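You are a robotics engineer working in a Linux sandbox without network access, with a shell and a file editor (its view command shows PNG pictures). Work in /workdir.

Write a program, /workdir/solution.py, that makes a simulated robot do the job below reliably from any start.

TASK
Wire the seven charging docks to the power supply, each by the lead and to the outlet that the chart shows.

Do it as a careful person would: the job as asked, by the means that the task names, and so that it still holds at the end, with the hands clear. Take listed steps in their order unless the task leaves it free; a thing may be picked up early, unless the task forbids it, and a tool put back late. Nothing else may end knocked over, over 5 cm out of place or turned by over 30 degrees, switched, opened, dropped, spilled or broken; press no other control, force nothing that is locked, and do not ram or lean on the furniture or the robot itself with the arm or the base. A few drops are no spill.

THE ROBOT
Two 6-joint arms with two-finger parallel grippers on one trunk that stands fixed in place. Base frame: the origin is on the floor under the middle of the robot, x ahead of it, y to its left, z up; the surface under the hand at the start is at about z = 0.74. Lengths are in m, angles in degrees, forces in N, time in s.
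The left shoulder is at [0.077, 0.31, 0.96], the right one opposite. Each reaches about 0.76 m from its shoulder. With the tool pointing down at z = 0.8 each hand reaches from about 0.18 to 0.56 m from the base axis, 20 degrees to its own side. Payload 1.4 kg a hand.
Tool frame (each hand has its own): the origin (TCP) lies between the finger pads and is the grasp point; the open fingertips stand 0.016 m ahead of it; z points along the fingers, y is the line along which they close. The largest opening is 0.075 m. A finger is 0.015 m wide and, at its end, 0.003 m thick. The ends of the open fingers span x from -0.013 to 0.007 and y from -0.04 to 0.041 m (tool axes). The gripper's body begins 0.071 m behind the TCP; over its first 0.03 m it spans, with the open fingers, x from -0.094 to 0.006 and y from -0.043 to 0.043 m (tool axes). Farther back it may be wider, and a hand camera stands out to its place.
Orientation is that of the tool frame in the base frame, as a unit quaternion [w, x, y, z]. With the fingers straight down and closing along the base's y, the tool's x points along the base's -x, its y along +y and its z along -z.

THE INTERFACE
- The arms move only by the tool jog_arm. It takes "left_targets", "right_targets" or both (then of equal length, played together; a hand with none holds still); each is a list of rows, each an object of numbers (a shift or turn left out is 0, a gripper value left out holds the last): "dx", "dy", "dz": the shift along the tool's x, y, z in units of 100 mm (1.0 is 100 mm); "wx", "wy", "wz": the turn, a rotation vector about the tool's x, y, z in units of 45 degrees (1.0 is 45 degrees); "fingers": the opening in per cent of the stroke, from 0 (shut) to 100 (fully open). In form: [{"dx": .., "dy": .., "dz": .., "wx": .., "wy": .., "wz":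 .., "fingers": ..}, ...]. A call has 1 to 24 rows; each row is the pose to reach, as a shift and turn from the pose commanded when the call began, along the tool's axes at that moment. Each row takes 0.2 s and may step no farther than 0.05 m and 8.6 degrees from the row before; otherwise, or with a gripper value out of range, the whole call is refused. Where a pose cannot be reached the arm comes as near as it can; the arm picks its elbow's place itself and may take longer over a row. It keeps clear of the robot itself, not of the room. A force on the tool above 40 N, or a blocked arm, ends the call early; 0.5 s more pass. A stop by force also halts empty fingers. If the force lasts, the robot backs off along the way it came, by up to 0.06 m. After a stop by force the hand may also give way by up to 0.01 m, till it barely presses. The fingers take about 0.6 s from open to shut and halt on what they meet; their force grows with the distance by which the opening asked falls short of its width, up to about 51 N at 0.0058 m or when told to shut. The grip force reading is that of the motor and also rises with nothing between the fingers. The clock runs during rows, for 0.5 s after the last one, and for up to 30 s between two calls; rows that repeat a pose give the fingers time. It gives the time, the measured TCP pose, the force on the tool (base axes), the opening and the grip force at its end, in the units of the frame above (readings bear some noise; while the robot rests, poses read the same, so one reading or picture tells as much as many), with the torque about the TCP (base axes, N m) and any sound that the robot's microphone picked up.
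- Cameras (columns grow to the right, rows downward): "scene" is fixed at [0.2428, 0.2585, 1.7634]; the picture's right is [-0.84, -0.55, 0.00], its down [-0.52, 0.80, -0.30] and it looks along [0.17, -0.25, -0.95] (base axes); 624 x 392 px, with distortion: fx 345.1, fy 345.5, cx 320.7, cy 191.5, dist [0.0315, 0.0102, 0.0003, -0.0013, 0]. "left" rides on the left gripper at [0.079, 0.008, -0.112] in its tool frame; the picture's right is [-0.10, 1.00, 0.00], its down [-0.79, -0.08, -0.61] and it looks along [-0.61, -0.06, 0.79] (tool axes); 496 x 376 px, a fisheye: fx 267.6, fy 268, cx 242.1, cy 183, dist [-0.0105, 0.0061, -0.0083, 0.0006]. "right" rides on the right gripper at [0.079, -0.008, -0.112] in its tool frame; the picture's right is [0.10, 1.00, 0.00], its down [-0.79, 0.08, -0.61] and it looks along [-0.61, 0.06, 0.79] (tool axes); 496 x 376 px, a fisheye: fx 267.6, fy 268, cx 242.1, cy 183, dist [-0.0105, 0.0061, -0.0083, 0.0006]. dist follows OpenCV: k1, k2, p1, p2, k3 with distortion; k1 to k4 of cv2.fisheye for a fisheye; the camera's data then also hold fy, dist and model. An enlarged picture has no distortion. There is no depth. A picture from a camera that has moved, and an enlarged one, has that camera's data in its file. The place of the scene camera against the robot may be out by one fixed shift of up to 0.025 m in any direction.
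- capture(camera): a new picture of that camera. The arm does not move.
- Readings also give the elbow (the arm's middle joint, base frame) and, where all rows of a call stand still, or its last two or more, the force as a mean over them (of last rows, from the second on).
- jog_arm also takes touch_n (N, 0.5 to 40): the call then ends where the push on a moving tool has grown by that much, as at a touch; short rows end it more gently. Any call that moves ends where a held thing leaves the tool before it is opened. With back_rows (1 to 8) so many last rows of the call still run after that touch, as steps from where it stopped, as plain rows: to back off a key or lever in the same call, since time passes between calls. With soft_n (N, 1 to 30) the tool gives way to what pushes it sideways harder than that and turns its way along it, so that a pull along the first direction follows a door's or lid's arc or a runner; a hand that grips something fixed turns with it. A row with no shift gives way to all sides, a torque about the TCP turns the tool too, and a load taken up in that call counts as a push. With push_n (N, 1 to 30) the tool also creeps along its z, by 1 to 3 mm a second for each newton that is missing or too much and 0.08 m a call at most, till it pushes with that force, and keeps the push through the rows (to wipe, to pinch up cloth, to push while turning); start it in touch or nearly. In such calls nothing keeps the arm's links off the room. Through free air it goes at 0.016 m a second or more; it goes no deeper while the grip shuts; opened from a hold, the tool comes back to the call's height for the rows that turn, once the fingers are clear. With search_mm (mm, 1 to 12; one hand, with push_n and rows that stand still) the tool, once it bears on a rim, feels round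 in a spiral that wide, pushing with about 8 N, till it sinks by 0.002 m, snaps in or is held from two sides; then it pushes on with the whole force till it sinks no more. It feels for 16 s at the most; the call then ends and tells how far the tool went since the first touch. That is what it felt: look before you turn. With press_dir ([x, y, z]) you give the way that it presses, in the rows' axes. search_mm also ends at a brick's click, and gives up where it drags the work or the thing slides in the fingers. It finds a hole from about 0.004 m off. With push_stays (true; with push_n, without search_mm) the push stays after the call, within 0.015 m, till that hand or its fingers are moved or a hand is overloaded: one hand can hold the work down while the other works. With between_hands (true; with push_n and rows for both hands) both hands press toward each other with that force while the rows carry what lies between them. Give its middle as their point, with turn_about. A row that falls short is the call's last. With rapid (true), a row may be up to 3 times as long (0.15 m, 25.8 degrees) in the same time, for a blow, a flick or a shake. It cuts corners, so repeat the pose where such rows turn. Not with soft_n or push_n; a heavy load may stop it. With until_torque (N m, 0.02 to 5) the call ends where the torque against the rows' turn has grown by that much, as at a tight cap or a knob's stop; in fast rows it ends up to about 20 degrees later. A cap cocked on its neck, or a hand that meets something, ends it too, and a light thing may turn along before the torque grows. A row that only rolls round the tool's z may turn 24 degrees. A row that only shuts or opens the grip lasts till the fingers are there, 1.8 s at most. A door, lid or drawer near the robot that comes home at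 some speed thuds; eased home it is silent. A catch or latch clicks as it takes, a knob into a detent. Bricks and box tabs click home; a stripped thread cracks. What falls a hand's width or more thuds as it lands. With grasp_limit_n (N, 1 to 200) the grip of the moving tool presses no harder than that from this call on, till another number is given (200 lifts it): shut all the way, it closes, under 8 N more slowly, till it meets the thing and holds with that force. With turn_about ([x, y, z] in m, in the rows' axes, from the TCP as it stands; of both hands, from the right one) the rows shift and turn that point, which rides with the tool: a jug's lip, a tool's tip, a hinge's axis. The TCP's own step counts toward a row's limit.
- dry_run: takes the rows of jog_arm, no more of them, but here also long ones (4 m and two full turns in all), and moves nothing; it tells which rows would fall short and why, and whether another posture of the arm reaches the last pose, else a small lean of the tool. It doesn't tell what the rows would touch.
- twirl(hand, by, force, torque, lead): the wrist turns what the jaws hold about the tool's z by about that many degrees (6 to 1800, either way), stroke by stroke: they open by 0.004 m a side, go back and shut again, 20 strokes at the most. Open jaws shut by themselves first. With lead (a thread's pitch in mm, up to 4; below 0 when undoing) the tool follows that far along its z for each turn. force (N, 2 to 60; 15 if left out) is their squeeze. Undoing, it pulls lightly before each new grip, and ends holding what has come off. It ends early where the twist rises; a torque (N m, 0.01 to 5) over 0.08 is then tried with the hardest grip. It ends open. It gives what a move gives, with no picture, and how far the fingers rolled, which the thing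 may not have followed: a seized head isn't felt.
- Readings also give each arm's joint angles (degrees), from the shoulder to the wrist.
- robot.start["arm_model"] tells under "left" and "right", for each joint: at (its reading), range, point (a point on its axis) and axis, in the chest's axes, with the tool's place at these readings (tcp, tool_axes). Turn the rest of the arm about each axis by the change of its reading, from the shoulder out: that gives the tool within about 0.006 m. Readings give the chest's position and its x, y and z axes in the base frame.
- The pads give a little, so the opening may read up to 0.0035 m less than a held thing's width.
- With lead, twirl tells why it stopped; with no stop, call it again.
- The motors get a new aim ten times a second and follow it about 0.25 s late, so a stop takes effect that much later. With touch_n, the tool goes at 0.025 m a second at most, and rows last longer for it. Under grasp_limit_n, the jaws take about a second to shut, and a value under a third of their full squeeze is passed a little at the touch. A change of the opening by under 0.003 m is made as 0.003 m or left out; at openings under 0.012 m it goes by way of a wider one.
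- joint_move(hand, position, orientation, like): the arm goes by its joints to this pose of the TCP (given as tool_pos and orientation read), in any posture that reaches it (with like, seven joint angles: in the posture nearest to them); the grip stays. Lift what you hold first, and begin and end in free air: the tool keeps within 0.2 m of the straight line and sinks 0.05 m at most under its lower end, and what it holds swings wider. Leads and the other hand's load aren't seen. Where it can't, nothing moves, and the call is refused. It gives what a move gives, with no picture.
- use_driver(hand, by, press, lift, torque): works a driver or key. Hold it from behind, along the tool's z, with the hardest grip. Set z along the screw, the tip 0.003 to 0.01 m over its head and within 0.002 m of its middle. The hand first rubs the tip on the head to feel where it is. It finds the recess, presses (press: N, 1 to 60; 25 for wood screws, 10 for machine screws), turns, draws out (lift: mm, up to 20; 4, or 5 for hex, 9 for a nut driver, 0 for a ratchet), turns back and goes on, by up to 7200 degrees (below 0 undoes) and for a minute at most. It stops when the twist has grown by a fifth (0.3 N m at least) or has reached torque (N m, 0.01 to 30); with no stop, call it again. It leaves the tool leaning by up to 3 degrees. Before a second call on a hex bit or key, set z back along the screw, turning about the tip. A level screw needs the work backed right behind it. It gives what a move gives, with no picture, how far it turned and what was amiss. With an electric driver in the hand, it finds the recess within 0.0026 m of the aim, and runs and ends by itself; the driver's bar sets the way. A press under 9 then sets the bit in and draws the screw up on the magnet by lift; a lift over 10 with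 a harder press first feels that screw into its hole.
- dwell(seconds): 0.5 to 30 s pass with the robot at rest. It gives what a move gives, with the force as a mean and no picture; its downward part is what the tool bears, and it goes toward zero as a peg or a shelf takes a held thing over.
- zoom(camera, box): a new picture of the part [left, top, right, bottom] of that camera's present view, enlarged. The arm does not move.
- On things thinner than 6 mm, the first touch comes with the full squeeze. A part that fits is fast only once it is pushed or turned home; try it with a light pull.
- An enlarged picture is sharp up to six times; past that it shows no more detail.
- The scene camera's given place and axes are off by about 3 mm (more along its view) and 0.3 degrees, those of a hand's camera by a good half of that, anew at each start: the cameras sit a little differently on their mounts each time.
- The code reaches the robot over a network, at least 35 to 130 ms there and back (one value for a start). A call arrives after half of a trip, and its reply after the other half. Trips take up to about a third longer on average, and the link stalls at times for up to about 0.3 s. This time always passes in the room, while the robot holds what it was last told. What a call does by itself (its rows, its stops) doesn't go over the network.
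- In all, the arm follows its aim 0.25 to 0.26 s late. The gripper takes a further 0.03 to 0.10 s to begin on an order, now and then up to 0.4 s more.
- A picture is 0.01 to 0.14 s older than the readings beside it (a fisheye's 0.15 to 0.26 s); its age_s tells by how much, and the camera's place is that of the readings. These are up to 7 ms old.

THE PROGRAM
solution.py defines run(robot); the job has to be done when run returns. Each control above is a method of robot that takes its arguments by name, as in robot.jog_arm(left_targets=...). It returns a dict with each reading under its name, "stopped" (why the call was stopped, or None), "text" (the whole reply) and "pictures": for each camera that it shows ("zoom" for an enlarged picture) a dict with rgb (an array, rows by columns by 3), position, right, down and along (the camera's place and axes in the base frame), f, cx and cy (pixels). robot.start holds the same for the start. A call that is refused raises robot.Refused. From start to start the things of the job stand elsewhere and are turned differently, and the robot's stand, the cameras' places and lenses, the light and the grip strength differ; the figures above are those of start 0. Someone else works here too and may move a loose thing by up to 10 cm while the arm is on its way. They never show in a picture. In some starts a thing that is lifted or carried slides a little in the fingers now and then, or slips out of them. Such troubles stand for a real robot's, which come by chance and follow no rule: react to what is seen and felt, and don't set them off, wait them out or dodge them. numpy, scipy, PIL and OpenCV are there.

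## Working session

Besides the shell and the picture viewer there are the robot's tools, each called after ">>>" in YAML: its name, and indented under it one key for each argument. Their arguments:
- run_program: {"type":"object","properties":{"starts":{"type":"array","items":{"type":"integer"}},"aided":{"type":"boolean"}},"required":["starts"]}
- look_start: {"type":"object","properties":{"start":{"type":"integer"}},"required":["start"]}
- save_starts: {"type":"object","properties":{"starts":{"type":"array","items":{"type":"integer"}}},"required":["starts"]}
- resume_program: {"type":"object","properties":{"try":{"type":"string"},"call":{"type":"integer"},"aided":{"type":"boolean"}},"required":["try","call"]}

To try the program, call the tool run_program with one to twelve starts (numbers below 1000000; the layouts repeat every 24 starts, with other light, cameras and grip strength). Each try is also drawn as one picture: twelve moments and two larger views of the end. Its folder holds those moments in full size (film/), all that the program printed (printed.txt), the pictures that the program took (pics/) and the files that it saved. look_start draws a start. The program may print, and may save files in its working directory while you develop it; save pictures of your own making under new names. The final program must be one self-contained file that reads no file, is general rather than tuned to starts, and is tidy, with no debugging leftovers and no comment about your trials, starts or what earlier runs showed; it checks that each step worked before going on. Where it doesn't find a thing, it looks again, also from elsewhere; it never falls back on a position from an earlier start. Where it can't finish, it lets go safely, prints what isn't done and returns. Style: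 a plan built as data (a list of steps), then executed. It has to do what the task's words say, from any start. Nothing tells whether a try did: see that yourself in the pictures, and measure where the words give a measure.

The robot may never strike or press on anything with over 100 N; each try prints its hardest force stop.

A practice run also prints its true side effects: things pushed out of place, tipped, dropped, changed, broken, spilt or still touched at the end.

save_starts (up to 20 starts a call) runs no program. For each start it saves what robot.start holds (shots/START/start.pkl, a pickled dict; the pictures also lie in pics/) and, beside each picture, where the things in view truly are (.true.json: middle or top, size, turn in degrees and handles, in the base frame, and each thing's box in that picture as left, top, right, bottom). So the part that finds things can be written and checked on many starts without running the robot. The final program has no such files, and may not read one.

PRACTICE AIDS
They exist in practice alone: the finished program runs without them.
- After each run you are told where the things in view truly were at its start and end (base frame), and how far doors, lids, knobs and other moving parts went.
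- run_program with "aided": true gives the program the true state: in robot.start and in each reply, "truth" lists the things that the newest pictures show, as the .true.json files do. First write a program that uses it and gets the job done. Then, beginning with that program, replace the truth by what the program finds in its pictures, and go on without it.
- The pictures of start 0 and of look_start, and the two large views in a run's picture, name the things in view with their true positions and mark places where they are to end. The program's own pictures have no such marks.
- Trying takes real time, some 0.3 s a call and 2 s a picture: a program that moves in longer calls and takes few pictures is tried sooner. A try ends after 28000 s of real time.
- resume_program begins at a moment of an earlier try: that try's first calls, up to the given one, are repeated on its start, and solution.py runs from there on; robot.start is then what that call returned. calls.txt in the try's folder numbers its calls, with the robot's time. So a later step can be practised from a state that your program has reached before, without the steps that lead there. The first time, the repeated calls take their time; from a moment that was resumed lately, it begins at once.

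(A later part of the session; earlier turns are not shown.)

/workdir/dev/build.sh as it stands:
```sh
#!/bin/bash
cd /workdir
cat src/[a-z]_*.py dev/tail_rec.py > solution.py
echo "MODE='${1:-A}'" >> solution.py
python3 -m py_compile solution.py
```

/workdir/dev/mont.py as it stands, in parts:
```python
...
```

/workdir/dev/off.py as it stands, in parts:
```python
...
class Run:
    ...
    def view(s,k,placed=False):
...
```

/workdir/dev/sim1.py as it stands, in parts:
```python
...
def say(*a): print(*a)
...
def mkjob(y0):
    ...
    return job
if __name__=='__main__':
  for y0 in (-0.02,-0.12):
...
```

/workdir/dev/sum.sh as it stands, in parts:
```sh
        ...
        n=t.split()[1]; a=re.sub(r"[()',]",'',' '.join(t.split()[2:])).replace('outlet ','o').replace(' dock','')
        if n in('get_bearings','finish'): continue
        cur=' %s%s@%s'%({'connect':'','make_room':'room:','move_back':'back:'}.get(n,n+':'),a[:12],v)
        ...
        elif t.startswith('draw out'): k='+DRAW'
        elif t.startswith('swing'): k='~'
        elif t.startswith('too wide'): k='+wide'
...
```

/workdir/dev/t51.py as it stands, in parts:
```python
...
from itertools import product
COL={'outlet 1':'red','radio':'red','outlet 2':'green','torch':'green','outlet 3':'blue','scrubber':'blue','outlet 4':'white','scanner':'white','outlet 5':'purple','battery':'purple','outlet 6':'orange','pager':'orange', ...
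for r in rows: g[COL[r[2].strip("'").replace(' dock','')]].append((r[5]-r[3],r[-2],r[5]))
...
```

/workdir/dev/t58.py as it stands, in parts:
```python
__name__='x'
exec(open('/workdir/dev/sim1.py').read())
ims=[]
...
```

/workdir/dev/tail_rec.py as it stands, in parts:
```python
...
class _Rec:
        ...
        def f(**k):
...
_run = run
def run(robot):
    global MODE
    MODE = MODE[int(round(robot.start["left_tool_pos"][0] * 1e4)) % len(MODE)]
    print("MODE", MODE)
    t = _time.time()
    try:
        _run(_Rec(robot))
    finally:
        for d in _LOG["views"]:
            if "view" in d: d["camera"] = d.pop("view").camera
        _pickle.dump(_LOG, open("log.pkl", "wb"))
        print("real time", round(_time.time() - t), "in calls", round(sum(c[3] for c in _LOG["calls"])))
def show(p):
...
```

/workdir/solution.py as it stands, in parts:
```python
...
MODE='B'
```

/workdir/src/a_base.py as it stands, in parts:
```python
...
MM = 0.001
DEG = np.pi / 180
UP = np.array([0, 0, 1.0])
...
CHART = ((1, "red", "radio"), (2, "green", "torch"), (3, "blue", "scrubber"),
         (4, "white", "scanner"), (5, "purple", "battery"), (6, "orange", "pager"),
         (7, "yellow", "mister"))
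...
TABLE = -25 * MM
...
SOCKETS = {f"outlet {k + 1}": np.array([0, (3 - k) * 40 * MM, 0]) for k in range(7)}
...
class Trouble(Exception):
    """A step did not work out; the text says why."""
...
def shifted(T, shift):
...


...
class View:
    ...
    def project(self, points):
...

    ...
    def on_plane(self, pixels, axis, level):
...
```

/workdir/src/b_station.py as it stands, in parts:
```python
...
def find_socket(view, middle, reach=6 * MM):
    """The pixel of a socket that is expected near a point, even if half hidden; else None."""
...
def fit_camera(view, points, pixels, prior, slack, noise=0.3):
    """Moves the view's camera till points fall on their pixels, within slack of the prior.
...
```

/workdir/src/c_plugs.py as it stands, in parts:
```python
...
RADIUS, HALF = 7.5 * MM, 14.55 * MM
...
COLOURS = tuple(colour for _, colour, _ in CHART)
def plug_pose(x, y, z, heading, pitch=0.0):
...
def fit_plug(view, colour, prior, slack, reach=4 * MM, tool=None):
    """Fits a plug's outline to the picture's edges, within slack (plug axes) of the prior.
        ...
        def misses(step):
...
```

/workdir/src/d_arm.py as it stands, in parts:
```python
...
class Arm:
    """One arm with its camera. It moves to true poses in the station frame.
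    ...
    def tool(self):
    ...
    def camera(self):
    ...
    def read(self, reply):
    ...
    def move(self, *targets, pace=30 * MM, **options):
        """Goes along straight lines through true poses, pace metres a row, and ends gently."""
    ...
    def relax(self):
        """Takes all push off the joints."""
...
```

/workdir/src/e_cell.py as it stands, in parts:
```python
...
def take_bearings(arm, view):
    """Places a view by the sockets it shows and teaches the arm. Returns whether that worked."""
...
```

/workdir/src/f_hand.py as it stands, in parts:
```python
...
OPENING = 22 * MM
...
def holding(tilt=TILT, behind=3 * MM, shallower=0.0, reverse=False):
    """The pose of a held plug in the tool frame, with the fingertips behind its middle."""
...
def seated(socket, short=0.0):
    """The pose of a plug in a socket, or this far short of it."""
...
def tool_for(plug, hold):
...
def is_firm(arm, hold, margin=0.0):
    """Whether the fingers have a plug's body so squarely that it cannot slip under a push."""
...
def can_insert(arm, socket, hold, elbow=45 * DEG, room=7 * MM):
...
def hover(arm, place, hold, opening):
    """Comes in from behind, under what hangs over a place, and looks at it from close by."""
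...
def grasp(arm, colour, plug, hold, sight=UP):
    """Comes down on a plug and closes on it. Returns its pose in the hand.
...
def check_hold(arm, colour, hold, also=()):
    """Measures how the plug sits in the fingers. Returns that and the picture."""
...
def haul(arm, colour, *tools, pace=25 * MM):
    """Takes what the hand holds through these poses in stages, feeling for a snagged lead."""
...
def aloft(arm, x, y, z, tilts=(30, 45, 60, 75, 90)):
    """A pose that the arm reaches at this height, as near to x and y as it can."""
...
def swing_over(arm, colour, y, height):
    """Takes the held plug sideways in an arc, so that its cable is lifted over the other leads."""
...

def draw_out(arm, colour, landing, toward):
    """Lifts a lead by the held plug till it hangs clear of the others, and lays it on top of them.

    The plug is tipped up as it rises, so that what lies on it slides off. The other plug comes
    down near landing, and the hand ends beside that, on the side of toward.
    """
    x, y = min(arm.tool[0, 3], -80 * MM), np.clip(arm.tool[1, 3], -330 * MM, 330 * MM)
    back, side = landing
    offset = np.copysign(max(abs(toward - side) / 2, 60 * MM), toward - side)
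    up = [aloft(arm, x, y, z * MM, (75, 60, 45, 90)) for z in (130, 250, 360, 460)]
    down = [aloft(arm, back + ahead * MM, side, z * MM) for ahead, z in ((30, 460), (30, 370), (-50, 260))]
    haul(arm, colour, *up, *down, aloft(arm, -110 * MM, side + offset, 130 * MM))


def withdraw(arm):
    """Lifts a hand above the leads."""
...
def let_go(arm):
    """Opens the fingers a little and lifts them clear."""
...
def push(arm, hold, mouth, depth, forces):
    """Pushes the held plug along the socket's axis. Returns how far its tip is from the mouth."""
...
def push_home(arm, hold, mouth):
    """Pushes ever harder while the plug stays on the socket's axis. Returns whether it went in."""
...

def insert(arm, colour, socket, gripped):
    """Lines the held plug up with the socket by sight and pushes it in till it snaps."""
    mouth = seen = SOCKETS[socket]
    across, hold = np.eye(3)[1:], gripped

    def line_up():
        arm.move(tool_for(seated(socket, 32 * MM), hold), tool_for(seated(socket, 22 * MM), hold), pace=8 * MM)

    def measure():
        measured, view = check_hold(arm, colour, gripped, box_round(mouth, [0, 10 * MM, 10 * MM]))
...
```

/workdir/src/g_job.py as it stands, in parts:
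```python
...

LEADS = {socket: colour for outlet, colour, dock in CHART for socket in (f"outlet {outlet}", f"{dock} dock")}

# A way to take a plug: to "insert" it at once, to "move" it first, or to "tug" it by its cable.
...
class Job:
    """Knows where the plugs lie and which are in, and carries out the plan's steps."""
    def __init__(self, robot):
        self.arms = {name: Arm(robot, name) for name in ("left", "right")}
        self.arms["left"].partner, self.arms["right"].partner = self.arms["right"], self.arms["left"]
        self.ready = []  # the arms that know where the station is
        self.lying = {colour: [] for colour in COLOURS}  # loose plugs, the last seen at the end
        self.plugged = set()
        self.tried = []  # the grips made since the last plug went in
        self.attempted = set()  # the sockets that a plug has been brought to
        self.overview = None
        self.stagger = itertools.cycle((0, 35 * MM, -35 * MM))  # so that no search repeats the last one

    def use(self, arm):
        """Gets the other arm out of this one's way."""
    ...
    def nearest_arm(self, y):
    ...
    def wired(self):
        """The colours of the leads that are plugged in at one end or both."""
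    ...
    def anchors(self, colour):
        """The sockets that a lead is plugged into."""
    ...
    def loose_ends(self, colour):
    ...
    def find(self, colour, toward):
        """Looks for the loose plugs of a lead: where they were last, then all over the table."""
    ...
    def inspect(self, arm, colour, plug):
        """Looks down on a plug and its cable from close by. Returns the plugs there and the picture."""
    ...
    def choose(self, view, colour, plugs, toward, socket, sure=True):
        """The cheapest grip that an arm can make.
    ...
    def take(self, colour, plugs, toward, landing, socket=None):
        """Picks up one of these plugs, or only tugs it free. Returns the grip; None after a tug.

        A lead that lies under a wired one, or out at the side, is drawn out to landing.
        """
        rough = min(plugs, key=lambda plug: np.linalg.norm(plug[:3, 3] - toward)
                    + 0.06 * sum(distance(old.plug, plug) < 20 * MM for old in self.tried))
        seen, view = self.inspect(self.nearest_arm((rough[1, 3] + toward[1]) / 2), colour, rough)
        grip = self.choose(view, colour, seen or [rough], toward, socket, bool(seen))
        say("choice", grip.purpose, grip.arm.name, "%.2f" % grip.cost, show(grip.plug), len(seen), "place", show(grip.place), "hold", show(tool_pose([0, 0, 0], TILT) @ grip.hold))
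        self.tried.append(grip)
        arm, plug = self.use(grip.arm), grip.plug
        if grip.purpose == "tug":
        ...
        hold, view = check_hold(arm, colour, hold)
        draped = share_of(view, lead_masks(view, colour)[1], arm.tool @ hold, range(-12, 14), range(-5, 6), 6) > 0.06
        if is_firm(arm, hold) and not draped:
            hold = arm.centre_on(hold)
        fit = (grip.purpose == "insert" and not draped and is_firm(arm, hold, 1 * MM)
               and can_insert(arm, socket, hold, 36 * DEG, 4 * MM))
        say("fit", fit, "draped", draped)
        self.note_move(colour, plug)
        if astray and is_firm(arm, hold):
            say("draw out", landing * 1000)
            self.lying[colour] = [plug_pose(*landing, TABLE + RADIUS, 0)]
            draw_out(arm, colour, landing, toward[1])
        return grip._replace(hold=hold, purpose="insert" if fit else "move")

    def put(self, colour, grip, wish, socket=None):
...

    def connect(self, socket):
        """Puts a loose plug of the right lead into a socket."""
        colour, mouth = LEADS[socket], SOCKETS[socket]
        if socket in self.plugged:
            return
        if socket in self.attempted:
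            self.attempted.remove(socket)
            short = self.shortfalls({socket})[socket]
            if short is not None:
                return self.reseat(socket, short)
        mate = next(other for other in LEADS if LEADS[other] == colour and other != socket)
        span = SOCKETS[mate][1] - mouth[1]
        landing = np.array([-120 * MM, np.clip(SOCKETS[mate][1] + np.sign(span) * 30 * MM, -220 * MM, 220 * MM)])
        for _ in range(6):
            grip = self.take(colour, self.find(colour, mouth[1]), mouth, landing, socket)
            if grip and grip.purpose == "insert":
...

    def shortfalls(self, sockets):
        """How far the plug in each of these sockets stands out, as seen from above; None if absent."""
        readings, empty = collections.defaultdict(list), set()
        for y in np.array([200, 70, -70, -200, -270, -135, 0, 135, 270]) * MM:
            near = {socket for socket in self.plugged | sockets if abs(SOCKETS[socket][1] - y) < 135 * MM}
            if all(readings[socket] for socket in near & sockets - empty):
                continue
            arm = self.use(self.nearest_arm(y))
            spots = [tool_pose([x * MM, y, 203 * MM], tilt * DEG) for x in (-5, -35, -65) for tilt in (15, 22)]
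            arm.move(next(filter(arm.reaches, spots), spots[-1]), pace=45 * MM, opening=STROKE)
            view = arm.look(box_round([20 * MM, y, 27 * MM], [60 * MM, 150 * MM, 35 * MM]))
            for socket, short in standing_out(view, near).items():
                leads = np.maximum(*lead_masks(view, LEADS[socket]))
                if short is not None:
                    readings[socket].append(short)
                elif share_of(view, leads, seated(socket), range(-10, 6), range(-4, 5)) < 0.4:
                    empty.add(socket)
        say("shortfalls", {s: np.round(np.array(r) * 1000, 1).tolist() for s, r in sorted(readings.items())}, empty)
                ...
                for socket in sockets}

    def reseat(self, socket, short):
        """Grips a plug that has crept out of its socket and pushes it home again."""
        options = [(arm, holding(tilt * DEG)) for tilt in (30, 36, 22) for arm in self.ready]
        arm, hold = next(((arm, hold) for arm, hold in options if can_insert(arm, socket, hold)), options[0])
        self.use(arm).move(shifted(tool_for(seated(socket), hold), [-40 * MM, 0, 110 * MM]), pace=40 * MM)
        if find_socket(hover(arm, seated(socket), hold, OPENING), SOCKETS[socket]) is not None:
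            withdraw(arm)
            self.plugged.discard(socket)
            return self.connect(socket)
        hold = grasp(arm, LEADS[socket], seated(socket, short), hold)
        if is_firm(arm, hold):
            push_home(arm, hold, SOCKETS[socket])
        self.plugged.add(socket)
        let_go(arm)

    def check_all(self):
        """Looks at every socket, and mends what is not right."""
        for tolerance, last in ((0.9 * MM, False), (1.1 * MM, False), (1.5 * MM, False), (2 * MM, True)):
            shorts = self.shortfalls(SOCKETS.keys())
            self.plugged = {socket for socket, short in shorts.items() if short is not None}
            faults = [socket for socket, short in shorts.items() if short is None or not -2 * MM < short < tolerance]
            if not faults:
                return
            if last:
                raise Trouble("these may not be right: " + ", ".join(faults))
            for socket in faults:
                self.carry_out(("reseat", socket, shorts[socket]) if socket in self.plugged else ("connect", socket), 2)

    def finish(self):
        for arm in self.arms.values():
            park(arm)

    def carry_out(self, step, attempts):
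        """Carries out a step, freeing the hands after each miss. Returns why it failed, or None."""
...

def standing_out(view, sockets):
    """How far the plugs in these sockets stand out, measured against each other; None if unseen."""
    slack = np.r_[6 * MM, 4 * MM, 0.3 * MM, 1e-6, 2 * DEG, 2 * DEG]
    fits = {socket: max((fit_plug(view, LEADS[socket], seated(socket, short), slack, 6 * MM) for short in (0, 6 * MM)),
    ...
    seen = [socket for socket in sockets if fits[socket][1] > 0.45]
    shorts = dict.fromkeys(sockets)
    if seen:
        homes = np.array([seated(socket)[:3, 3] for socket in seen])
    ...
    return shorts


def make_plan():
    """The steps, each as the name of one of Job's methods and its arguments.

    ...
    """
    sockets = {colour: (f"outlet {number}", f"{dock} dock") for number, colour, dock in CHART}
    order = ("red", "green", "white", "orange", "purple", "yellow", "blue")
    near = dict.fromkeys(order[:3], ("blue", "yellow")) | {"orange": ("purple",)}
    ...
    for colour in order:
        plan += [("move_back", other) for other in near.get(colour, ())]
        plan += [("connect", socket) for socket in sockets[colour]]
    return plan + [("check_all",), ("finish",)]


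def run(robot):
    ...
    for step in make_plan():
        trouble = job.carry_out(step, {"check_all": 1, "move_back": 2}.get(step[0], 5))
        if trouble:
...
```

View /workdir/v/a.png

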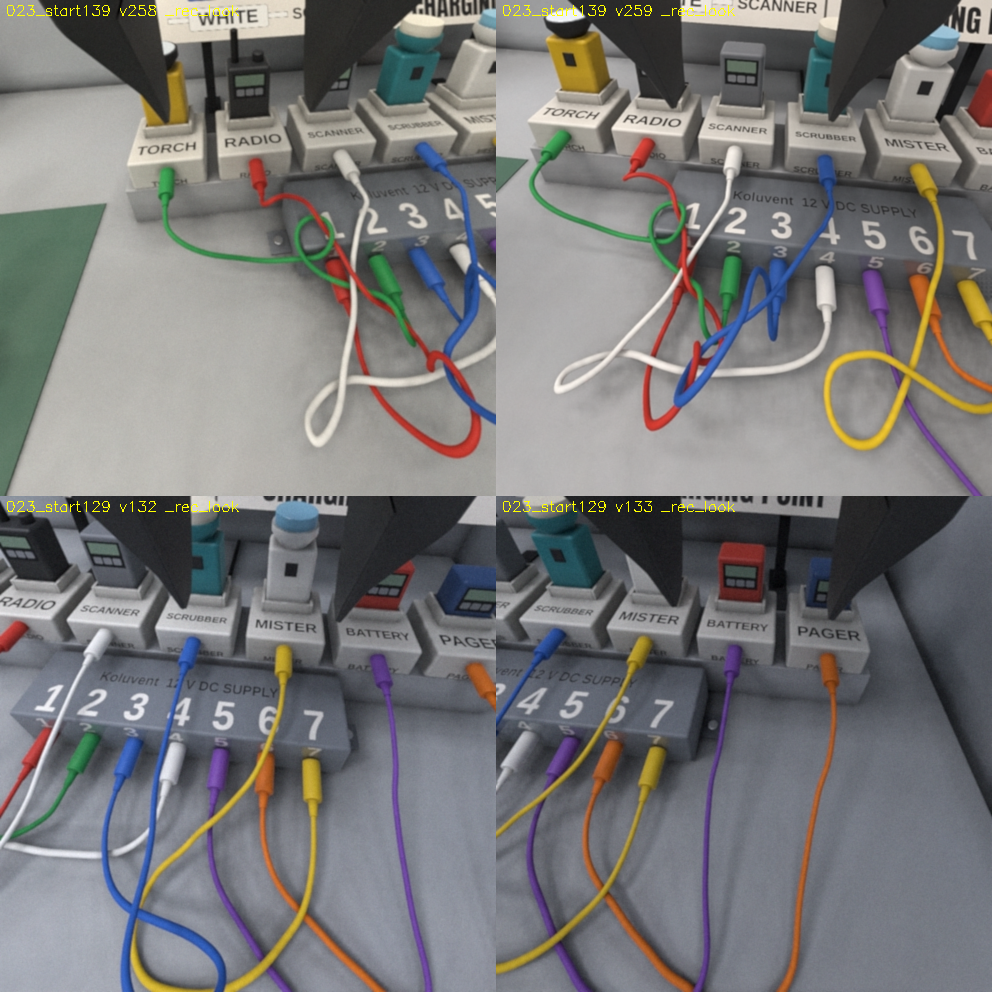

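```bash
cd /workdir; cat > dev/t64.py <<'EOF'
exec(open('/workdir/dev/off.py').read())
import re
def variant(view,fits,sockets,mode):
    cam=view.camera.copy()
    seen=[s for s in sockets if fits[s][1]>0.45]
    homes=np.array([seated(s)[:3,3] for s in seen]); pixels=view.project([fits[s][0][:3,3] for s in seen])
    keep=np.ones(len(seen),bool)
    for lap in range(1 if mode==0 else 4):
        fit_camera(view,homes[keep],pixels[keep],cam,np.r_[[2*MM]*3,[0.4*DEG]*3] if mode<2 else np.r_[[1*MM]*3,[0.2*DEG]*3],0.6 if mode<3 else 1.0)
        sh=np.array([h[0]-view.on_plane(p,2,h[2])[0] for h,p in zip(homes,pixels)])
        keep=sh<0.25*MM
    view.camera=cam
    return dict(zip(seen,sh))
slack = np.r_[6 * MM, 4 * MM, 0.3 * MM, 1e-6, 2 * DEG, 2 * DEG]
allr=[]
for d in sorted(glob.glob('/workdir/runs/02[23]_*')):
    r=Run(d.split('/')[-1]); ks=[k for k,v in enumerate(r.views) if 'shortfalls' in v['tag']][-4:]
    R=[collections.defaultdict(list) for _ in range(4)]
    for k,y in zip(ks,np.array([200,70,-70,-200])*MM):
        v=r.view(k); near=[s for s in SOCKETS if abs(SOCKETS[s][1]-y)<135*MM]
        fits={s:max((fit_plug(v,LEADS[s],seated(s,sh),slack,6*MM) for sh in (0,6*MM)),key=lambda f:f[1]) for s in near}
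        allr.append((d,k,v.camera,v.focal,v.centre,fits))
        for m in range(4):
            for s,x in variant(v,fits,near,m).items(): R[m][s].append(x)
    print(d[-12:])
    for m in (0,1,3): print('  ',m,' '.join('%4.1f'%(np.mean(R[m][s])*1000) if R[m][s] else '   -' for s in SOCKETS))
pickle.dump(allr,open('/workdir/dev/checks.pkl','wb'))
EOF
python3 dev/t64.py 2>&1 | tail -50
```

```text
   1  0.1 -0.0 -0.0  0.1  0.0 -0.1 -0.1  0.2 -0.3  0.4  0.2  0.1  0.1 -0.1
   3  0.0 -0.1 -0.1  0.0 -0.0 -0.2 -0.2  0.1 -0.4  0.3  0.1 -0.0 -0.1 -0.3
023_start121
   0 -0.0 -0.1 -0.1  0.1 -0.2  0.1 -0.1  0.2 -0.3  0.4  0.3 -0.0  0.0  0.0
   1  0.0 -0.0 -0.1  0.1 -0.2  0.1 -0.1  0.2 -0.2  0.6  0.3 -0.0  0.0  0.0
   3  0.0 -0.1 -0.1  0.1 -0.2  0.0 -0.2  0.5 -0.2  0.4  0.1 -0.1 -0.1  0.0
023_start123
   0  0.0 -0.1 -0.1  0.2 -0.1 -0.2  0.0 -0.2  0.2 -0.0  0.1  0.1 -0.1 -0.0
   1  0.0 -0.1 -0.1  0.3 -0.1 -0.1  0.0 -0.2  0.3  0.0  0.1  0.1 -0.1 -0.0
   3 -0.1 -0.2 -0.1  0.3 -0.1 -0.2 -0.0 -0.2  0.1 -0.2  0.1 -0.0 -0.3 -0.4
023_start127
   0  0.1 -0.1 -0.1  0.0 -0.1 -0.0 -0.1  0.0 -0.4  0.2  0.1  0.1 -0.0 -0.1
   1  0.1 -0.0 -0.1  0.0 -0.1 -0.0 -0.1  0.0 -0.3  0.3  0.1  0.1 -0.0 -0.1
   3  0.0 -0.1 -0.0  0.1 -0.0 -0.0 -0.1 -0.3 -0.6  0.2  0.0 -0.1 -0.3 -0.3
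023_start128
   0  0.2 -0.2 -0.2  0.2 -0.2 -0.3  0.2 -0.0  0.1  0.2  0.2  0.1 -0.2 -0.1
   1  0.3 -0.2 -0.1  0.3 -0.1 -0.2  0.4 -0.0  0.1  0.2  0.2  0.1 -0.1 -0.1
   3  0.5  0.0 -0.1  0.3 -0.1 -0.3  0.3  0.8  0.5  0.5 -0.1 -0.3 -0.6 -0.8
023_start129
   0 -0.0  0.1 -0.4 -0.2  0.7 -0.4  0.8  0.1  0.1  0.1 -0.2 -0.2 -0.2 -0.1
   1  0.0  0.2 -0.2  0.1  1.0 -0.1  1.0  0.1 -0.0  0.1 -0.0  0.0  0.0 -0.0
   3  0.1  0.2 -0.2  0.1  1.0 -0.1  1.0  0.1 -0.0  0.2 -0.3 -0.2 -0.2 -0.3
023_start130
   0 -0.3  0.6  0.7 -0.2 -0.1 -0.1  0.0  0.4 -0.2  0.2 -0.1  0.1 -0.1 -0.0
   1  0.0  1.0  0.8 -0.1 -0.0 -0.1  0.0  0.7  0.1  0.5  0.0  0.1 -0.1 -0.0
   3  0.1  1.1  0.7 -0.2 -0.2 -0.1 -0.1  0.6  0.1  0.6 -0.2 -0.1 -0.3 -0.3
023_start131
   0  0.1 -0.1 -0.0 -0.1 -0.0 -0.1  0.1  0.1 -0.4  0.4  0.2 -0.0 -0.1  0.0
   1  0.2 -0.0  0.0 -0.1  0.0 -0.1  0.1  0.1 -0.3  0.5  0.3 -0.0 -0.1  0.0
   3  0.0 -0.1  0.2  0.1  0.1  0.0  0.1 -0.0 -0.4  0.4  0.4 -0.0 -0.3 -0.3
023_start133
   0 -0.0  0.5 -0.4  0.4 -0.2  0.0  0.0  0.4 -0.4 -0.0  0.2    - -0.1 -0.1
   1  0.1  0.6 -0.2  0.6  0.0  0.1  0.0  0.9 -0.2  0.3  0.4    - -0.1 -0.1
   3  0.2  0.8 -0.3  0.5 -0.0 -0.0 -0.0  0.6 -0.2  0.4  0.3    - -0.2 -0.3
023_start134
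   0  0.4 -0.2 -0.1 -0.1  0.0  0.0 -0.0  0.3 -0.2  0.1  0.1  0.0 -0.1 -0.1
   1  0.6 -0.0 -0.1 -0.1  0.0  0.0 -0.0  0.9  0.1  0.4  0.1  0.0 -0.1 -0.1
   3  0.6  0.0 -0.1 -0.1 -0.0  0.0 -0.1  1.4  0.3  0.6  0.3 -0.0 -0.2 -0.4
023_start139
   0  0.4  1.2 -0.4  1.3  0.2 -0.3 -0.1  0.6 -0.8 -0.8  0.1  0.3 -0.0 -0.1
   1  1.2  2.0  0.0  1.7  0.5 -0.1  0.0  1.2 -0.1  0.1  0.7  0.7  0.4 -0.1
   3  1.2  2.1  0.1  1.8  0.6 -0.1  0.0  0.8 -0.4 -0.0  0.5  0.5  0.0 -0.6
023_start140
   0 -0.0  0.2 -0.2  0.2 -0.1 -0.2  0.0  0.2 -0.3  0.0  0.1  0.1  0.0  0.0
   1 -0.0  0.3 -0.1  0.3 -0.0 -0.2  0.0  0.2 -0.2  0.1  0.2  0.1 -0.0  0.0
   3  0.0  0.3 -0.1  0.3 -0.0 -0.2  0.0  0.1 -0.3  0.0  0.1  0.0 -0.1 -0.0
023_start142
   0  0.1 -0.1  0.0 -0.0  0.0 -0.1  0.1  0.1 -0.3  0.4  0.1  0.1 -0.1 -0.1
   1  0.1 -0.1  0.0 -0.0  0.0 -0.1  0.1  0.1 -0.2  0.5  0.1  0.1 -0.1 -0.1
   3 -0.0 -0.2  0.0 -0.0  0.0 -0.1  0.0  0.2 -0.4  0.3  0.1  0.1 -0.2 -0.4
```

```bash
cd /workdir; python3 - <<'EOF'
def sub(path, old, new):
    s = open(path).read()
    assert s.count(old) == 1, (path, old, s.count(old))
    open(path, "w").write(s.replace(old, new))

sub("src/f_hand.py", '''def insert(arm, colour, socket, gripped):
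''', '''def pull_out(arm, hold, mouth):
    """Pulls ever harder on the held plug. Returns whether it came out of its socket."""
    out = any(push(arm, hold, mouth, 6 * MM, [-force * MM / MM] * 3)[0] < 0 for force in (3, 6, 9, 12, 16, 20, 25))
    arm.relax()
    return out


def insert(arm, colour, socket, gripped):
'''.replace(" * MM / MM", ""))

G = "src/g_job.py"
sub(G, '''LEADS = {socket: colour for outlet, colour, dock in CHART for socket in (f"outlet {outlet}", f"{dock} dock")}
''', '''ENDS = {colour: (f"outlet {outlet}", f"{dock} dock") for outlet, colour, dock in CHART}
LEADS = {socket: colour for colour, sockets in ENDS.items() for socket in sockets}
MATES = {socket: mate for sockets in ENDS.values() for socket, mate in (sockets, sockets[::-1])}
''')
sub(G, '''        self.attempted = set()  # the sockets that a plug has been brought to
''', '''        self.misses = collections.Counter()  # for each lead, the tries to fetch a plug that failed in a row
        self.attempted = set()  # the sockets that a plug has been brought to
''')
sub(G, '''        A lead that lies under a wired one, or out at the side, is drawn out to landing.
''', '''        A lead that lies under a wired one, or out at the side, is drawn out to landing. So are the
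        last two leads, which have been pushed about and may be twisted.
''')
sub(G, '''        if astray and is_firm(arm, hold):
''', '''        late = fit and self.loose_ends(colour) == 2 and len(self.wired()) >= len(COLOURS) - 2
        if (astray or late) and is_firm(arm, hold):
''')
s = open(G).read()
a, b = s.index("    def connect(self, socket):"), s.index("    def shortfalls(self, sockets):")
s = s[:a] + '''    def wire(self, colour, *sockets):
        """Connects both ends of a lead. If the second plug cannot be fetched, it starts over."""
        if self.misses[colour] >= 2 and self.loose_ends(colour) == 1:
            self.misses[colour] = 0
            self.start_over(*self.anchors(colour))
        for socket in sockets:
            self.connect(socket)

    def connect(self, socket):
        """Fetches a loose plug of the right lead and puts it into a socket."""
        colour, mouth, mate = LEADS[socket], SOCKETS[socket], MATES[socket]
        if socket in self.plugged:
            return
        if socket in self.attempted:
            self.attempted.remove(socket)
            short = self.shortfalls({socket})[socket]
            if short is not None:
                return self.reseat(socket, short)
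        self.misses[colour] += 1
        for _ in range(6):
            grip = self.take(colour, self.find(colour, mouth[1]), mouth, landing_for(socket), socket)
            if grip and grip.purpose == "insert":
                break
            if grip:
                self.put(colour, grip, (grip.arm.tool @ grip.hold)[:2, 3], socket)
        else:
            raise Trouble(f"the {colour} plug cannot be brought to {socket}")
        self.misses[colour] = 0
        low, high = sorted((grip.arm.tool[1, 3], mouth[1]))
        waiting = [plug[1, 3] for other in COLOURS if other != colour and self.loose_ends(other)
                   for plug in self.lying[other]]
        if abs(SOCKETS[mate][1] - mouth[1]) < 100 * MM and any(low < y < high for y in waiting):
            say("swing")
            swing_over(grip.arm, colour, mouth[1], (220 if mate in self.plugged else 150) * MM)
        self.plug_in(grip.arm, grip.hold, socket)

    def plug_in(self, arm, hold, socket):
        self.attempted.add(socket)
        insert(arm, LEADS[socket], socket, hold)
        if "snap" not in arm.sounds:
            let_go(arm)
            raise Trouble(f"the {LEADS[socket]} plug did not snap into {socket}")
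        self.attempted.remove(socket)
        self.plugged.add(socket)
        self.tried.clear()
        let_go(arm)

    def take_seated(self, socket, short):
        """Grips the plug that stands this far out of a socket. Returns the arm and the hold, if any."""
        options = [(arm, holding(tilt * DEG)) for tilt in (30, 36, 22) for arm in self.ready]
        arm, hold = next(((arm, hold) for arm, hold in options if can_insert(arm, socket, hold)), options[0])
        self.use(arm).move(shifted(tool_for(seated(socket), hold), [-40 * MM, 0, 110 * MM]), pace=40 * MM)
        if find_socket(hover(arm, seated(socket), hold, OPENING), SOCKETS[socket]) is None:
            return arm, grasp(arm, LEADS[socket], seated(socket, short), hold)
        self.plugged.discard(socket)
        withdraw(arm)
        return arm, None

    def start_over(self, socket):
        """Pulls a plug out again, draws its lead out of what it is tangled in, and puts it back."""
        colour, mouth = LEADS[socket], SOCKETS[socket]
        say("start over", socket)
        arm, hold = self.take_seated(socket, 0.0)
        if hold is None:
            return
        if not (is_firm(arm, hold) and pull_out(arm, hold, mouth)):
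            return let_go(arm)
        self.plugged.discard(socket)
        haul(arm, colour, tool_for(shifted(seated(socket, 40 * MM), UP * 25 * MM), hold))
        hold, _ = check_hold(arm, colour, hold)
        self.lying[colour] = [plug_pose(*landing_for(socket), TABLE + RADIUS, 0)]
        draw_out(arm, colour, landing_for(socket), mouth[1])
        self.plug_in(arm, hold, socket)

''' + s[b:]
a, b = s.index("    def reseat(self, socket, short):"), s.index("    def finish(self):")
s = s[:a] + '''    def reseat(self, socket, short):
        """Grips a plug that has crept out of its socket and pushes it home again."""
        arm, hold = self.take_seated(socket, short)
        if hold is None:
            return self.connect(socket)
        if is_firm(arm, hold):
            push_home(arm, hold, SOCKETS[socket])
        self.plugged.add(socket)
        let_go(arm)

    def check_all(self):
        """Looks at every socket, and mends what is not right."""
        tolerances = dict.fromkeys(SOCKETS, 0.9 * MM)
        for laps_left in range(6, -1, -1):
            shorts = self.shortfalls(SOCKETS.keys())
            self.plugged = {socket for socket, short in shorts.items() if short is not None}
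            empty = [socket for socket in SOCKETS if socket not in self.plugged]
            proud = [socket for socket in SOCKETS
                     if socket in self.plugged and not -2 * MM < shorts[socket] < tolerances[socket]]
            if not empty + proud:
                return
            if laps_left == 0:
                raise Trouble("these may not be right: " + ", ".join(empty + proud))
            for colour in dict.fromkeys(LEADS[socket] for socket in empty):
                self.carry_out(("wire", colour, *ENDS[colour]), 3)
            for socket in proud if not empty or laps_left == 1 else ():
                tolerances[socket] *= 1.5
                self.carry_out(("reseat", socket, shorts[socket]), 2)

''' + s[b:]
s = s.replace('''def standing_out(view, sockets):
    """How far the plugs in these sockets stand out, measured against each other; None if unseen."""
''', '''def landing_for(socket):
    """Where a lead's second plug is best laid down before the first one goes into this socket."""
    side = SOCKETS[MATES[socket]][1]
    side += np.sign(side - SOCKETS[socket][1]) * 30 * MM
    return np.array([BACK[0] * MM, np.clip(side, -220 * MM, 220 * MM)])


BACK = [-150]


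def standing_out(view, sockets):
    """How far the plugs in these sockets stand out, against the deepest ones; None if unseen."""
''')
a, b = s.index("    shorts = dict.fromkeys(sockets)\n"), s.index("def make_plan():")
s = s[:a] + '''    if not seen:
        return dict.fromkeys(sockets)
    homes = np.array([seated(socket)[:3, 3] for socket in seen])
    pixels = view.project([fits[socket][0][:3, 3] for socket in seen])
    prior, shorts = view.camera, np.zeros(len(seen))
    for _ in range(4):
        deep = shorts <= max(0.25 * MM, shorts.min())
        fit_camera(view, homes[deep], pixels[deep], prior, np.r_[[2 * MM] * 3, [0.4 * DEG] * 3], 0.6)
        shorts = np.array([home[0] - view.on_plane(pixel, 2, home[2])[0] for home, pixel in zip(homes, pixels)])
    return dict.fromkeys(sockets) | dict(zip(seen, shorts))


''' + s[b:]
s = s.replace('''    sockets = {colour: (f"outlet {number}", f"{dock} dock") for number, colour, dock in CHART}
''', '').replace('''        plan += [("connect", socket) for socket in sockets[colour]]
''', '''        plan += [("wire", colour, *ENDS[colour])]
''').replace('''{"check_all": 1, "move_back": 2}.get(step[0], 5))''', '''{"check_all": 1, "move_back": 2, "wire": 8}.get(step[0], 5))''')
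s = s.replace('''        if socket in self.plugged:
            return
        if socket in self.attempted:
''', '''        if socket in self.plugged:
            return
        say("=====", "connect", (socket,))
        if socket in self.attempted:
''')
open(G, "w").write(s)

sub("src/f_hand.py", '''    offset = np.copysign(max(abs(toward - side) / 2, 60 * MM), toward - side)
    up = [aloft(arm, x, y, z * MM, (75, 60, 45, 90)) for z in (130, 250, 360, 460)]
    down = [aloft(arm, back + ahead * MM, side, z * MM) for ahead, z in ((30, 460), (30, 370), (-50, 260))]
    haul(arm, colour, *up, *down, aloft(arm, -110 * MM, side + offset, 130 * MM))
''', '''    offset = np.copysign(max(0.7 * abs(toward - side), 100 * MM), toward - side)
    up = [aloft(arm, x, y, z * MM, (75, 60, 45, 90)) for z in (130, 250, 360, 460)]
    down = [aloft(arm, back + ahead * MM, side + share * offset, z * MM) for ahead, share, z in DOWN[0]]
    haul(arm, colour, *up, *down)
''')
sub("src/f_hand.py", '''def draw_out(arm''', '''DOWN = [((30, 0, 460), (30, 0, 380), (-30, 0.3, 300), (-20, 1, 220), (30, 1, 130))]


def draw_out(arm''')
EOF
sed -i "s/if n in('get_bearings','finish'): continue/if n in('get_bearings','finish','wire'): continue/; s/elif t.startswith('swing'): k='~'/elif t.startswith('swing'): k='~'\n        elif t.startswith('start over'): k=' OVER@'+v/" dev/sum.sh
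grep -l "resume\|pickle.load" dev/exp*.py; sed -n 1,12p runs/023_start133/calls.txt | cut -c1-200; grep -n "^ *6[23][0-9]\b" runs/023_start133/calls.txt | cut -c1-120 | tail -12; cat > dev/t65.py <<'EOF'
exec(open('/workdir/dev/sim1.py').read().replace("if __name__=='__main__':","if 0:"))
for y0 in (-0.02,-0.07,-0.17):
  job=mkjob(y0)
  for a in job.ready:
    for s in ('outlet 3','outlet 7','outlet 5'):
      if not can_insert(a,s,holding()): continue
      for b in (-120,-160):
        BACK[0]=b; back,side=landing_for(s); toward=SOCKETS[s][1]
        off=np.copysign(max(0.7*abs(toward-side),0.1),toward-side)
        T=[aloft(a,back+ah*MM,side+sh*off,z*MM) for ah,sh,z in DOWN[0]]
        print(y0,a.name,s,b,[tuple(np.round(t[:3,3]*1000).astype(int).tolist())+(round(np.degrees(np.arcsin(t[0,2]))),) for t in T])
EOF
python3 dev/t65.py
```

```text
1 0.8 s joint_move
2 2.7 s jog_arm
3 3.5 s joint_move
4 5.7 s jog_arm
5 5.7 s zoom
6 9.4 s jog_arm
7 9.4 s zoom
8 13.0 s jog_arm
9 13.0 s zoom
10 15.8 s jog_arm
11 15.9 s zoom
12 18.9 s jog_arm
628:628 928.0 s joint_move
629:629 930.6 s jog_arm
630:630 931.4 s joint_move
631:631 932.5 s jog_arm
632:632 934.5 s jog_arm
633:633 936.3 s jog_arm
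634:634 939.0 s jog_arm
635:635 939.1 s zoom
636:636 941.7 s jog_arm
637:637 941.8 s zoom
638:638 947.7 s jog_arm
639:639 948.9 s jog_arm
-0.02 left outlet 3 -120 [(-90, -30, 460, 90), (-90, -30, 380, 75), (-150, 0, 300, 30), (-140, 70, 220, 30), (-90, 70, 130, 30)]
-0.02 left outlet 3 -160 [(-130, -30, 460, 75), (-130, -30, 380, 60), (-190, 0, 300, 30), (-180, 70, 220, 30), (-130, 70, 130, 30)]
-0.02 left outlet 5 -120 [(-90, -90, 460, 90), (-90, -90, 380, 75), (-150, -84, 300, 60), (-140, -91, 220, 45), (-90, -91, 130, 30)]
-0.02 left outlet 5 -160 [(-130, -90, 460, 90), (-130, -90, 380, 75), (-190, -84, 300, 60), (-180, -91, 220, 45), (-130, -91, 130, 30)]
-0.02 right outlet 3 -120 [(-90, -30, 460, 75), (-90, -30, 380, 45), (-150, 0, 300, 30), (-140, 70, 220, 30), (-90, 70, 130, 30)]
-0.02 right outlet 3 -160 [(-130, -30, 460, 75), (-130, -30, 380, 45), (-190, 0, 300, 30), (-180, 70, 220, 30), (-130, 70, 130, 30)]
-0.02 right outlet 7 -120 [(-90, -60, 460, 60), (-90, -60, 380, 45), (-150, -90, 300, 30), (-140, -160, 220, 30), (-90, -160, 130, 30)]
-0.02 right outlet 7 -160 [(-130, -60, 460, 60), (-130, -60, 380, 45), (-190, -90, 300, 30), (-180, -160, 220, 30), (-130, -160, 130, 30)]
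-0.02 right outlet 5 -120 [(-90, -210, 460, 60), (-90, -210, 380, 30), (-150, -174, 300, 30), (-140, -91, 220, 30), (-90, -91, 130, 30)]
-0.02 right outlet 5 -160 [(-130, -210, 460, 60), (-130, -210, 380, 30), (-190, -174, 300, 30), (-180, -91, 220, 30), (-130, -91, 130, 30)]
-0.07 left outlet 3 -120 [(-90, -30, 460, 90), (-90, -30, 380, 75), (-150, 0, 300, 45), (-140, 70, 220, 30), (-90, 70, 130, 30)]
-0.07 left outlet 3 -160 [(-130, -30, 460, 90), (-130, -30, 380, 75), (-190, 0, 300, 45), (-180, 70, 220, 30), (-130, 70, 130, 30)]
-0.07 right outlet 3 -120 [(-90, -30, 460, 60), (-90, -30, 380, 45), (-150, 0, 300, 30), (-140, 70, 220, 30), (-90, 70, 130, 30)]
-0.07 right outlet 3 -160 [(-130, -30, 460, 60), (-130, -30, 380, 45), (-190, 0, 300, 30), (-180, 70, 220, 30), (-130, 70, 130, 30)]
-0.07 right outlet 7 -120 [(-90, -60, 460, 60), (-90, -60, 380, 45), (-150, -90, 300, 30), (-140, -160, 220, 30), (-90, -160, 130, 30)]
-0.07 right outlet 7 -160 [(-130, -60, 460, 60), (-130, -60, 380, 45), (-190, -90, 300, 30), (-160, -160, 220, 30), (-130, -160, 130, 30)]
-0.07 right outlet 5 -120 [(-90, -210, 460, 60), (-90, -210, 380, 30), (-150, -174, 300, 30), (-140, -91, 220, 30), (-90, -91, 130, 30)]
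-0.07 right outlet 5 -160 [(-130, -210, 460, 45), (-130, -210, 380, 30), (-170, -174, 300, 30), (-180, -91, 220, 30), (-130, -91, 130, 30)]
-0.17 right outlet 3 -120 [(-90, -30, 460, 60), (-90, -30, 380, 45), (-150, 0, 300, 30), (-140, 70, 220, 30), (-90, 70, 130, 30)]
-0.17 right outlet 3 -160 [(-130, -30, 460, 60), (-130, -30, 380, 30), (-190, 0, 300, 30), (-180, 70, 220, 30), (-130, 70, 130, 30)]
-0.17 right outlet 7 -120 [(-90, -60, 460, 60), (-90, -60, 380, 30), (-150, -90, 300, 30), (-140, -160, 220, 30), (-90, -160, 130, 30)]
-0.17 right outlet 7 -160 [(-130, -60, 460, 60), (-130, -60, 380, 30), (-170, -90, 300, 30), (-140, -160, 220, 30), (-130, -160, 130, 30)]
-0.17 right outlet 5 -120 [(-90, -210, 460, 60), (-90, -210, 380, 30), (-150, -174, 300, 30), (-140, -91, 220, 30), (-90, -91, 130, 30)]
-0.17 right outlet 5 -160 [(-130, -210, 460, 60), (-130, -210, 380, 30), (-170, -174, 300, 30), (-140, -91, 220, 30), (-130, -91, 130, 30)]
```

```bash
cd /workdir; cat dev/t63.py; grep -n "connect ('scrubber\|connect ('mister" runs/023_start139/printed.txt runs/023_start133/printed.txt runs/021_start56/printed.txt | head; ls shots | tr '\n' ' '
```

```text
__name__='x'
exec(open('/workdir/dev/off.py').read())
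import re,functools
_fh=find_holes; C={}
def find_holes(v):
    if v.key not in C: C[v.key]=_fh(v)
    return C[v.key]
def replay(r,hand,centres):
    class R: start=dict(pickle.load(open('/workdir/shots/%d/start.pkl'%(int(r.dir.split('start')[1])%24),'rb')))
    a=Arm(R,hand); v0=[w for w in r.views if w['hand']==hand][0]; a.mount=np.linalg.inv(v0['tool'])@v0['camera0']
    held={}
    for l in open(r.dir+'/printed.txt'):
        m=re.match(r'\[c\d+ v(\d+)\] held \((\S+) (\S+) (\S+) .*?\) (\S+)',l)
        if m and float(m.group(5))>0.5: held[int(m.group(1))]=apply(np.linalg.inv(tool_pose([0,0,0],TILT)),np.array([float(m.group(i)) for i in (2,3,4)])*MM)
    out=[];fails=0;old=0
    for k,v in enumerate(r.views):
        if v['hand']!=hand: continue
        if k in held and centres and v['tag'].startswith('take'):
            a.centres.append(apply(np.linalg.inv(v['camera0'])@v['tool'],held[k])); a.refit()
        if not ('calibrate' in v['tag'] or v['tag'].split('/')[1]=='insert'): continue
        n=v['n']-2
        while hand+'_tool_pos' not in r.calls[n][2]: n-=1
        a.read(r.calls[n][2])
        w=r.view(k); w.key=(r.dir,k); w.camera=a.camera; c0=w.camera; P=apply(a.tool,[-0.02,0,0.03])
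        ok=take_bearings(a,w)
        if 'insert' in v['tag']:
            old+=np.abs(v['camera']-v['camera0']).max()<1e-9
            if ok: out.append((apply(w.camera@np.linalg.inv(c0),P)-P)*1000)
            else: fails+=1
    return np.array(out).reshape(-1,3),fails,old
A={0:[],1:[]}
for d in sorted(glob.glob('/workdir/runs/022_*')):
    r=Run(d.split('/')[-1]); s=''
    for hand in ('left','right'):
        for c in (0,1):
            o,f,old=replay(r,hand,c); A[c].append(o); s+=' | %s%d n%d f%d(%d) %s'%(hand[0],c,len(o),f,old,np.abs(o).max(0).round(1) if len(o) else '')
    print(d[-2:],s)
for c in A: print(c,np.sqrt((np.vstack(A[c])**2).mean(0)))
runs/023_start139/printed.txt:384:[c595 v116] ===== connect ('mister dock',)
runs/023_start139/printed.txt:431:[c667 v128] ===== connect ('scrubber dock',)
runs/023_start139/printed.txt:440:[c684 v131] ===== connect ('scrubber dock',)
runs/023_start139/printed.txt:452:[c704 v134] ===== connect ('scrubber dock',)
runs/023_start139/printed.txt:461:[c723 v137] ===== connect ('scrubber dock',)
runs/023_start139/printed.txt:472:[c742 v140] ===== connect ('scrubber dock',)
runs/023_start139/printed.txt:528:[c853 v158] ===== connect ('scrubber dock',)
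runs/023_start139/printed.txt:544:[c879 v164] ===== connect ('scrubber dock',)
runs/023_start139/printed.txt:620:[c1020 v191] ===== connect ('scrubber dock',)
runs/023_start139/printed.txt:626:[c1029 v194] ===== connect ('scrubber dock',)
0 1 10 11 12 13 14 15 16 17 18 19 2 20 21 22 23 3 4 5 6 7 8 9 
```

>>> save_starts:
  starts: [133,139,56]

```text
shots/133: start.pkl, pics/000_scene.true.json, pics/000_right.true.json, pics/000_left.true.json
shots/139: start.pkl, pics/000_scene.true.json, pics/000_right.true.json, pics/000_left.true.json
shots/56: start.pkl, pics/000_scene.true.json, pics/000_right.true.json, pics/000_left.true.json
```

```bash
cd /workdir; cat > dev/mkresume.py <<'EOF'
"""mkresume.py RUN CALL [socket...]: saves the arms' calibration and the plugged sockets for a resumed try"""
exec(open('/workdir/dev/off.py').read())
import re
r=Run(sys.argv[1]); call=int(sys.argv[2]); n0=int(r.dir.split('start')[1])
start=dict(pickle.load(open('/workdir/shots/%d/start.pkl'%n0,'rb')))
class R: pass
R.start=start
arms={}
for hand in ('left','right'):
    a=Arm(R,hand)
    for k,v in enumerate(r.views):
        if v['hand']!=hand or v['n']>call or not ('calibrate' in v['tag'] or v['tag'].split('/')[1]=='insert'): continue
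        n=v['n']-2
        while hand+'_tool_pos' not in r.calls[n][2]: n-=1
        a.read(r.calls[n][2]); w=r.view(k); w.camera=a.camera; take_bearings(a,w)
    arms[hand]=(a.errors,a.sightings); print(hand,len(a.sightings))
plugged=set();cur=None
for l in open(r.dir+'/printed.txt'):
    m=re.match(r"\[c(\d+) ",l)
    if m and int(m.group(1))>call: break
    m=re.search(r"connect \('(.*)',",l)
    if m: cur=m.group(1)
    if 'snap' in l and 'push' in l: plugged.add(cur)
t=[c[2]['time_s'] for c in r.calls[:call] if 'time_s' in c[2]][-1]
print(t,sorted(set(SOCKETS)-plugged))
pickle.dump(dict(start=start,arms=arms,plugged=plugged,time=t),open('/workdir/dev/resume_%d_%d.pkl'%(n0,call),'wb'))
EOF
python3 dev/mkresume.py 023_start133 633; python3 dev/mkresume.py 023_start139 667
python3 - <<'EOF'
s=open('/workdir/dev/tail_rec.py').read()
s=s.replace('''        _run(_Rec(robot))
''','''        if robot.start["time_s"] > 1:
            _resumed(robot)
        else:
            _run(_Rec(robot))
''')
s+='''
def _resumed(robot):
    import glob
    d = min((_pickle.load(open(f, "rb")) for f in glob.glob("/workdir/dev/resume_*.pkl")), key=lambda d: abs(d["time"] - robot.start["time_s"]))
    print("resumed", d["time"], robot.start["time_s"])
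    rec = _Rec(robot); now = robot.start; rec.start = d["start"]
    job = Job(rec)
    for name, arm in job.arms.items():
        arm.errors, arm.sightings = d["arms"][name]; arm.read(now); job.ready.append(arm)
    job.plugged = set(d["plugged"])
    for colour in COLOURS:
        if job.loose_ends(colour) == 1 and "O" in MODE: job.misses[colour] = 2
    plan = make_plan()
    first = min(k for k, step in enumerate(plan) if step[0] == "wire" and job.loose_ends(step[1]))
    for step in plan[first:]:
        trouble = job.carry_out(step, {"check_all": 1, "move_back": 2, "wire": 8}.get(step[0], 5))
        if trouble:
            print("not done:", *step, "-", trouble)
_connect = Job.connect
_DOWNS = [((30, 0, 460), (30, 0, 370), (-50, 0, 260), (30, 0.6, 130)), DOWN[0]]
_done = set()
def _exp_connect(self, socket):
    if MODE == "X" and socket in ("mister dock", "scrubber dock") and socket not in _done and MATES[socket] in self.plugged:
        _done.add(socket)
        import random
        colour = LEADS[socket]
        variants = [(-120, 0), (-120, 1), (-160, 0), (-160, 1)]
        random.shuffle(variants)
        tag = "first"
        for k, (b, dn) in enumerate(variants[:3] + [(None, None)]):
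            plugs = self.find(colour, SOCKETS[socket][1])
            seen, view = self.inspect(self.nearest_arm((plugs[0][1, 3] + SOCKETS[socket][1]) / 2), colour, plugs[0])
            grip = self.choose(view, colour, seen or plugs, SOCKETS[socket], socket, bool(seen))
            say("RESULT", colour, tag, grip.purpose, "%.2f" % grip.cost, show(grip.plug))
            if b is None: break
            keep = BACK[0], DOWN[0]
            BACK[0], DOWN[0], tag = b, _DOWNS[dn], "%d/%d" % (b, dn)
            try:
                self.start_over(MATES[socket])
            finally:
                BACK[0], DOWN[0] = keep
    return _connect(self, socket)
Job.connect = _exp_connect
'''
open('/workdir/dev/tail_rec.py','w').write(s)
EOF
dev/build.sh O
```

```text
left 12
right 13
936.3 ['mister dock', 'outlet 3', 'scrubber dock']
left 10
right 16
1006.1 ['scrubber dock']
```

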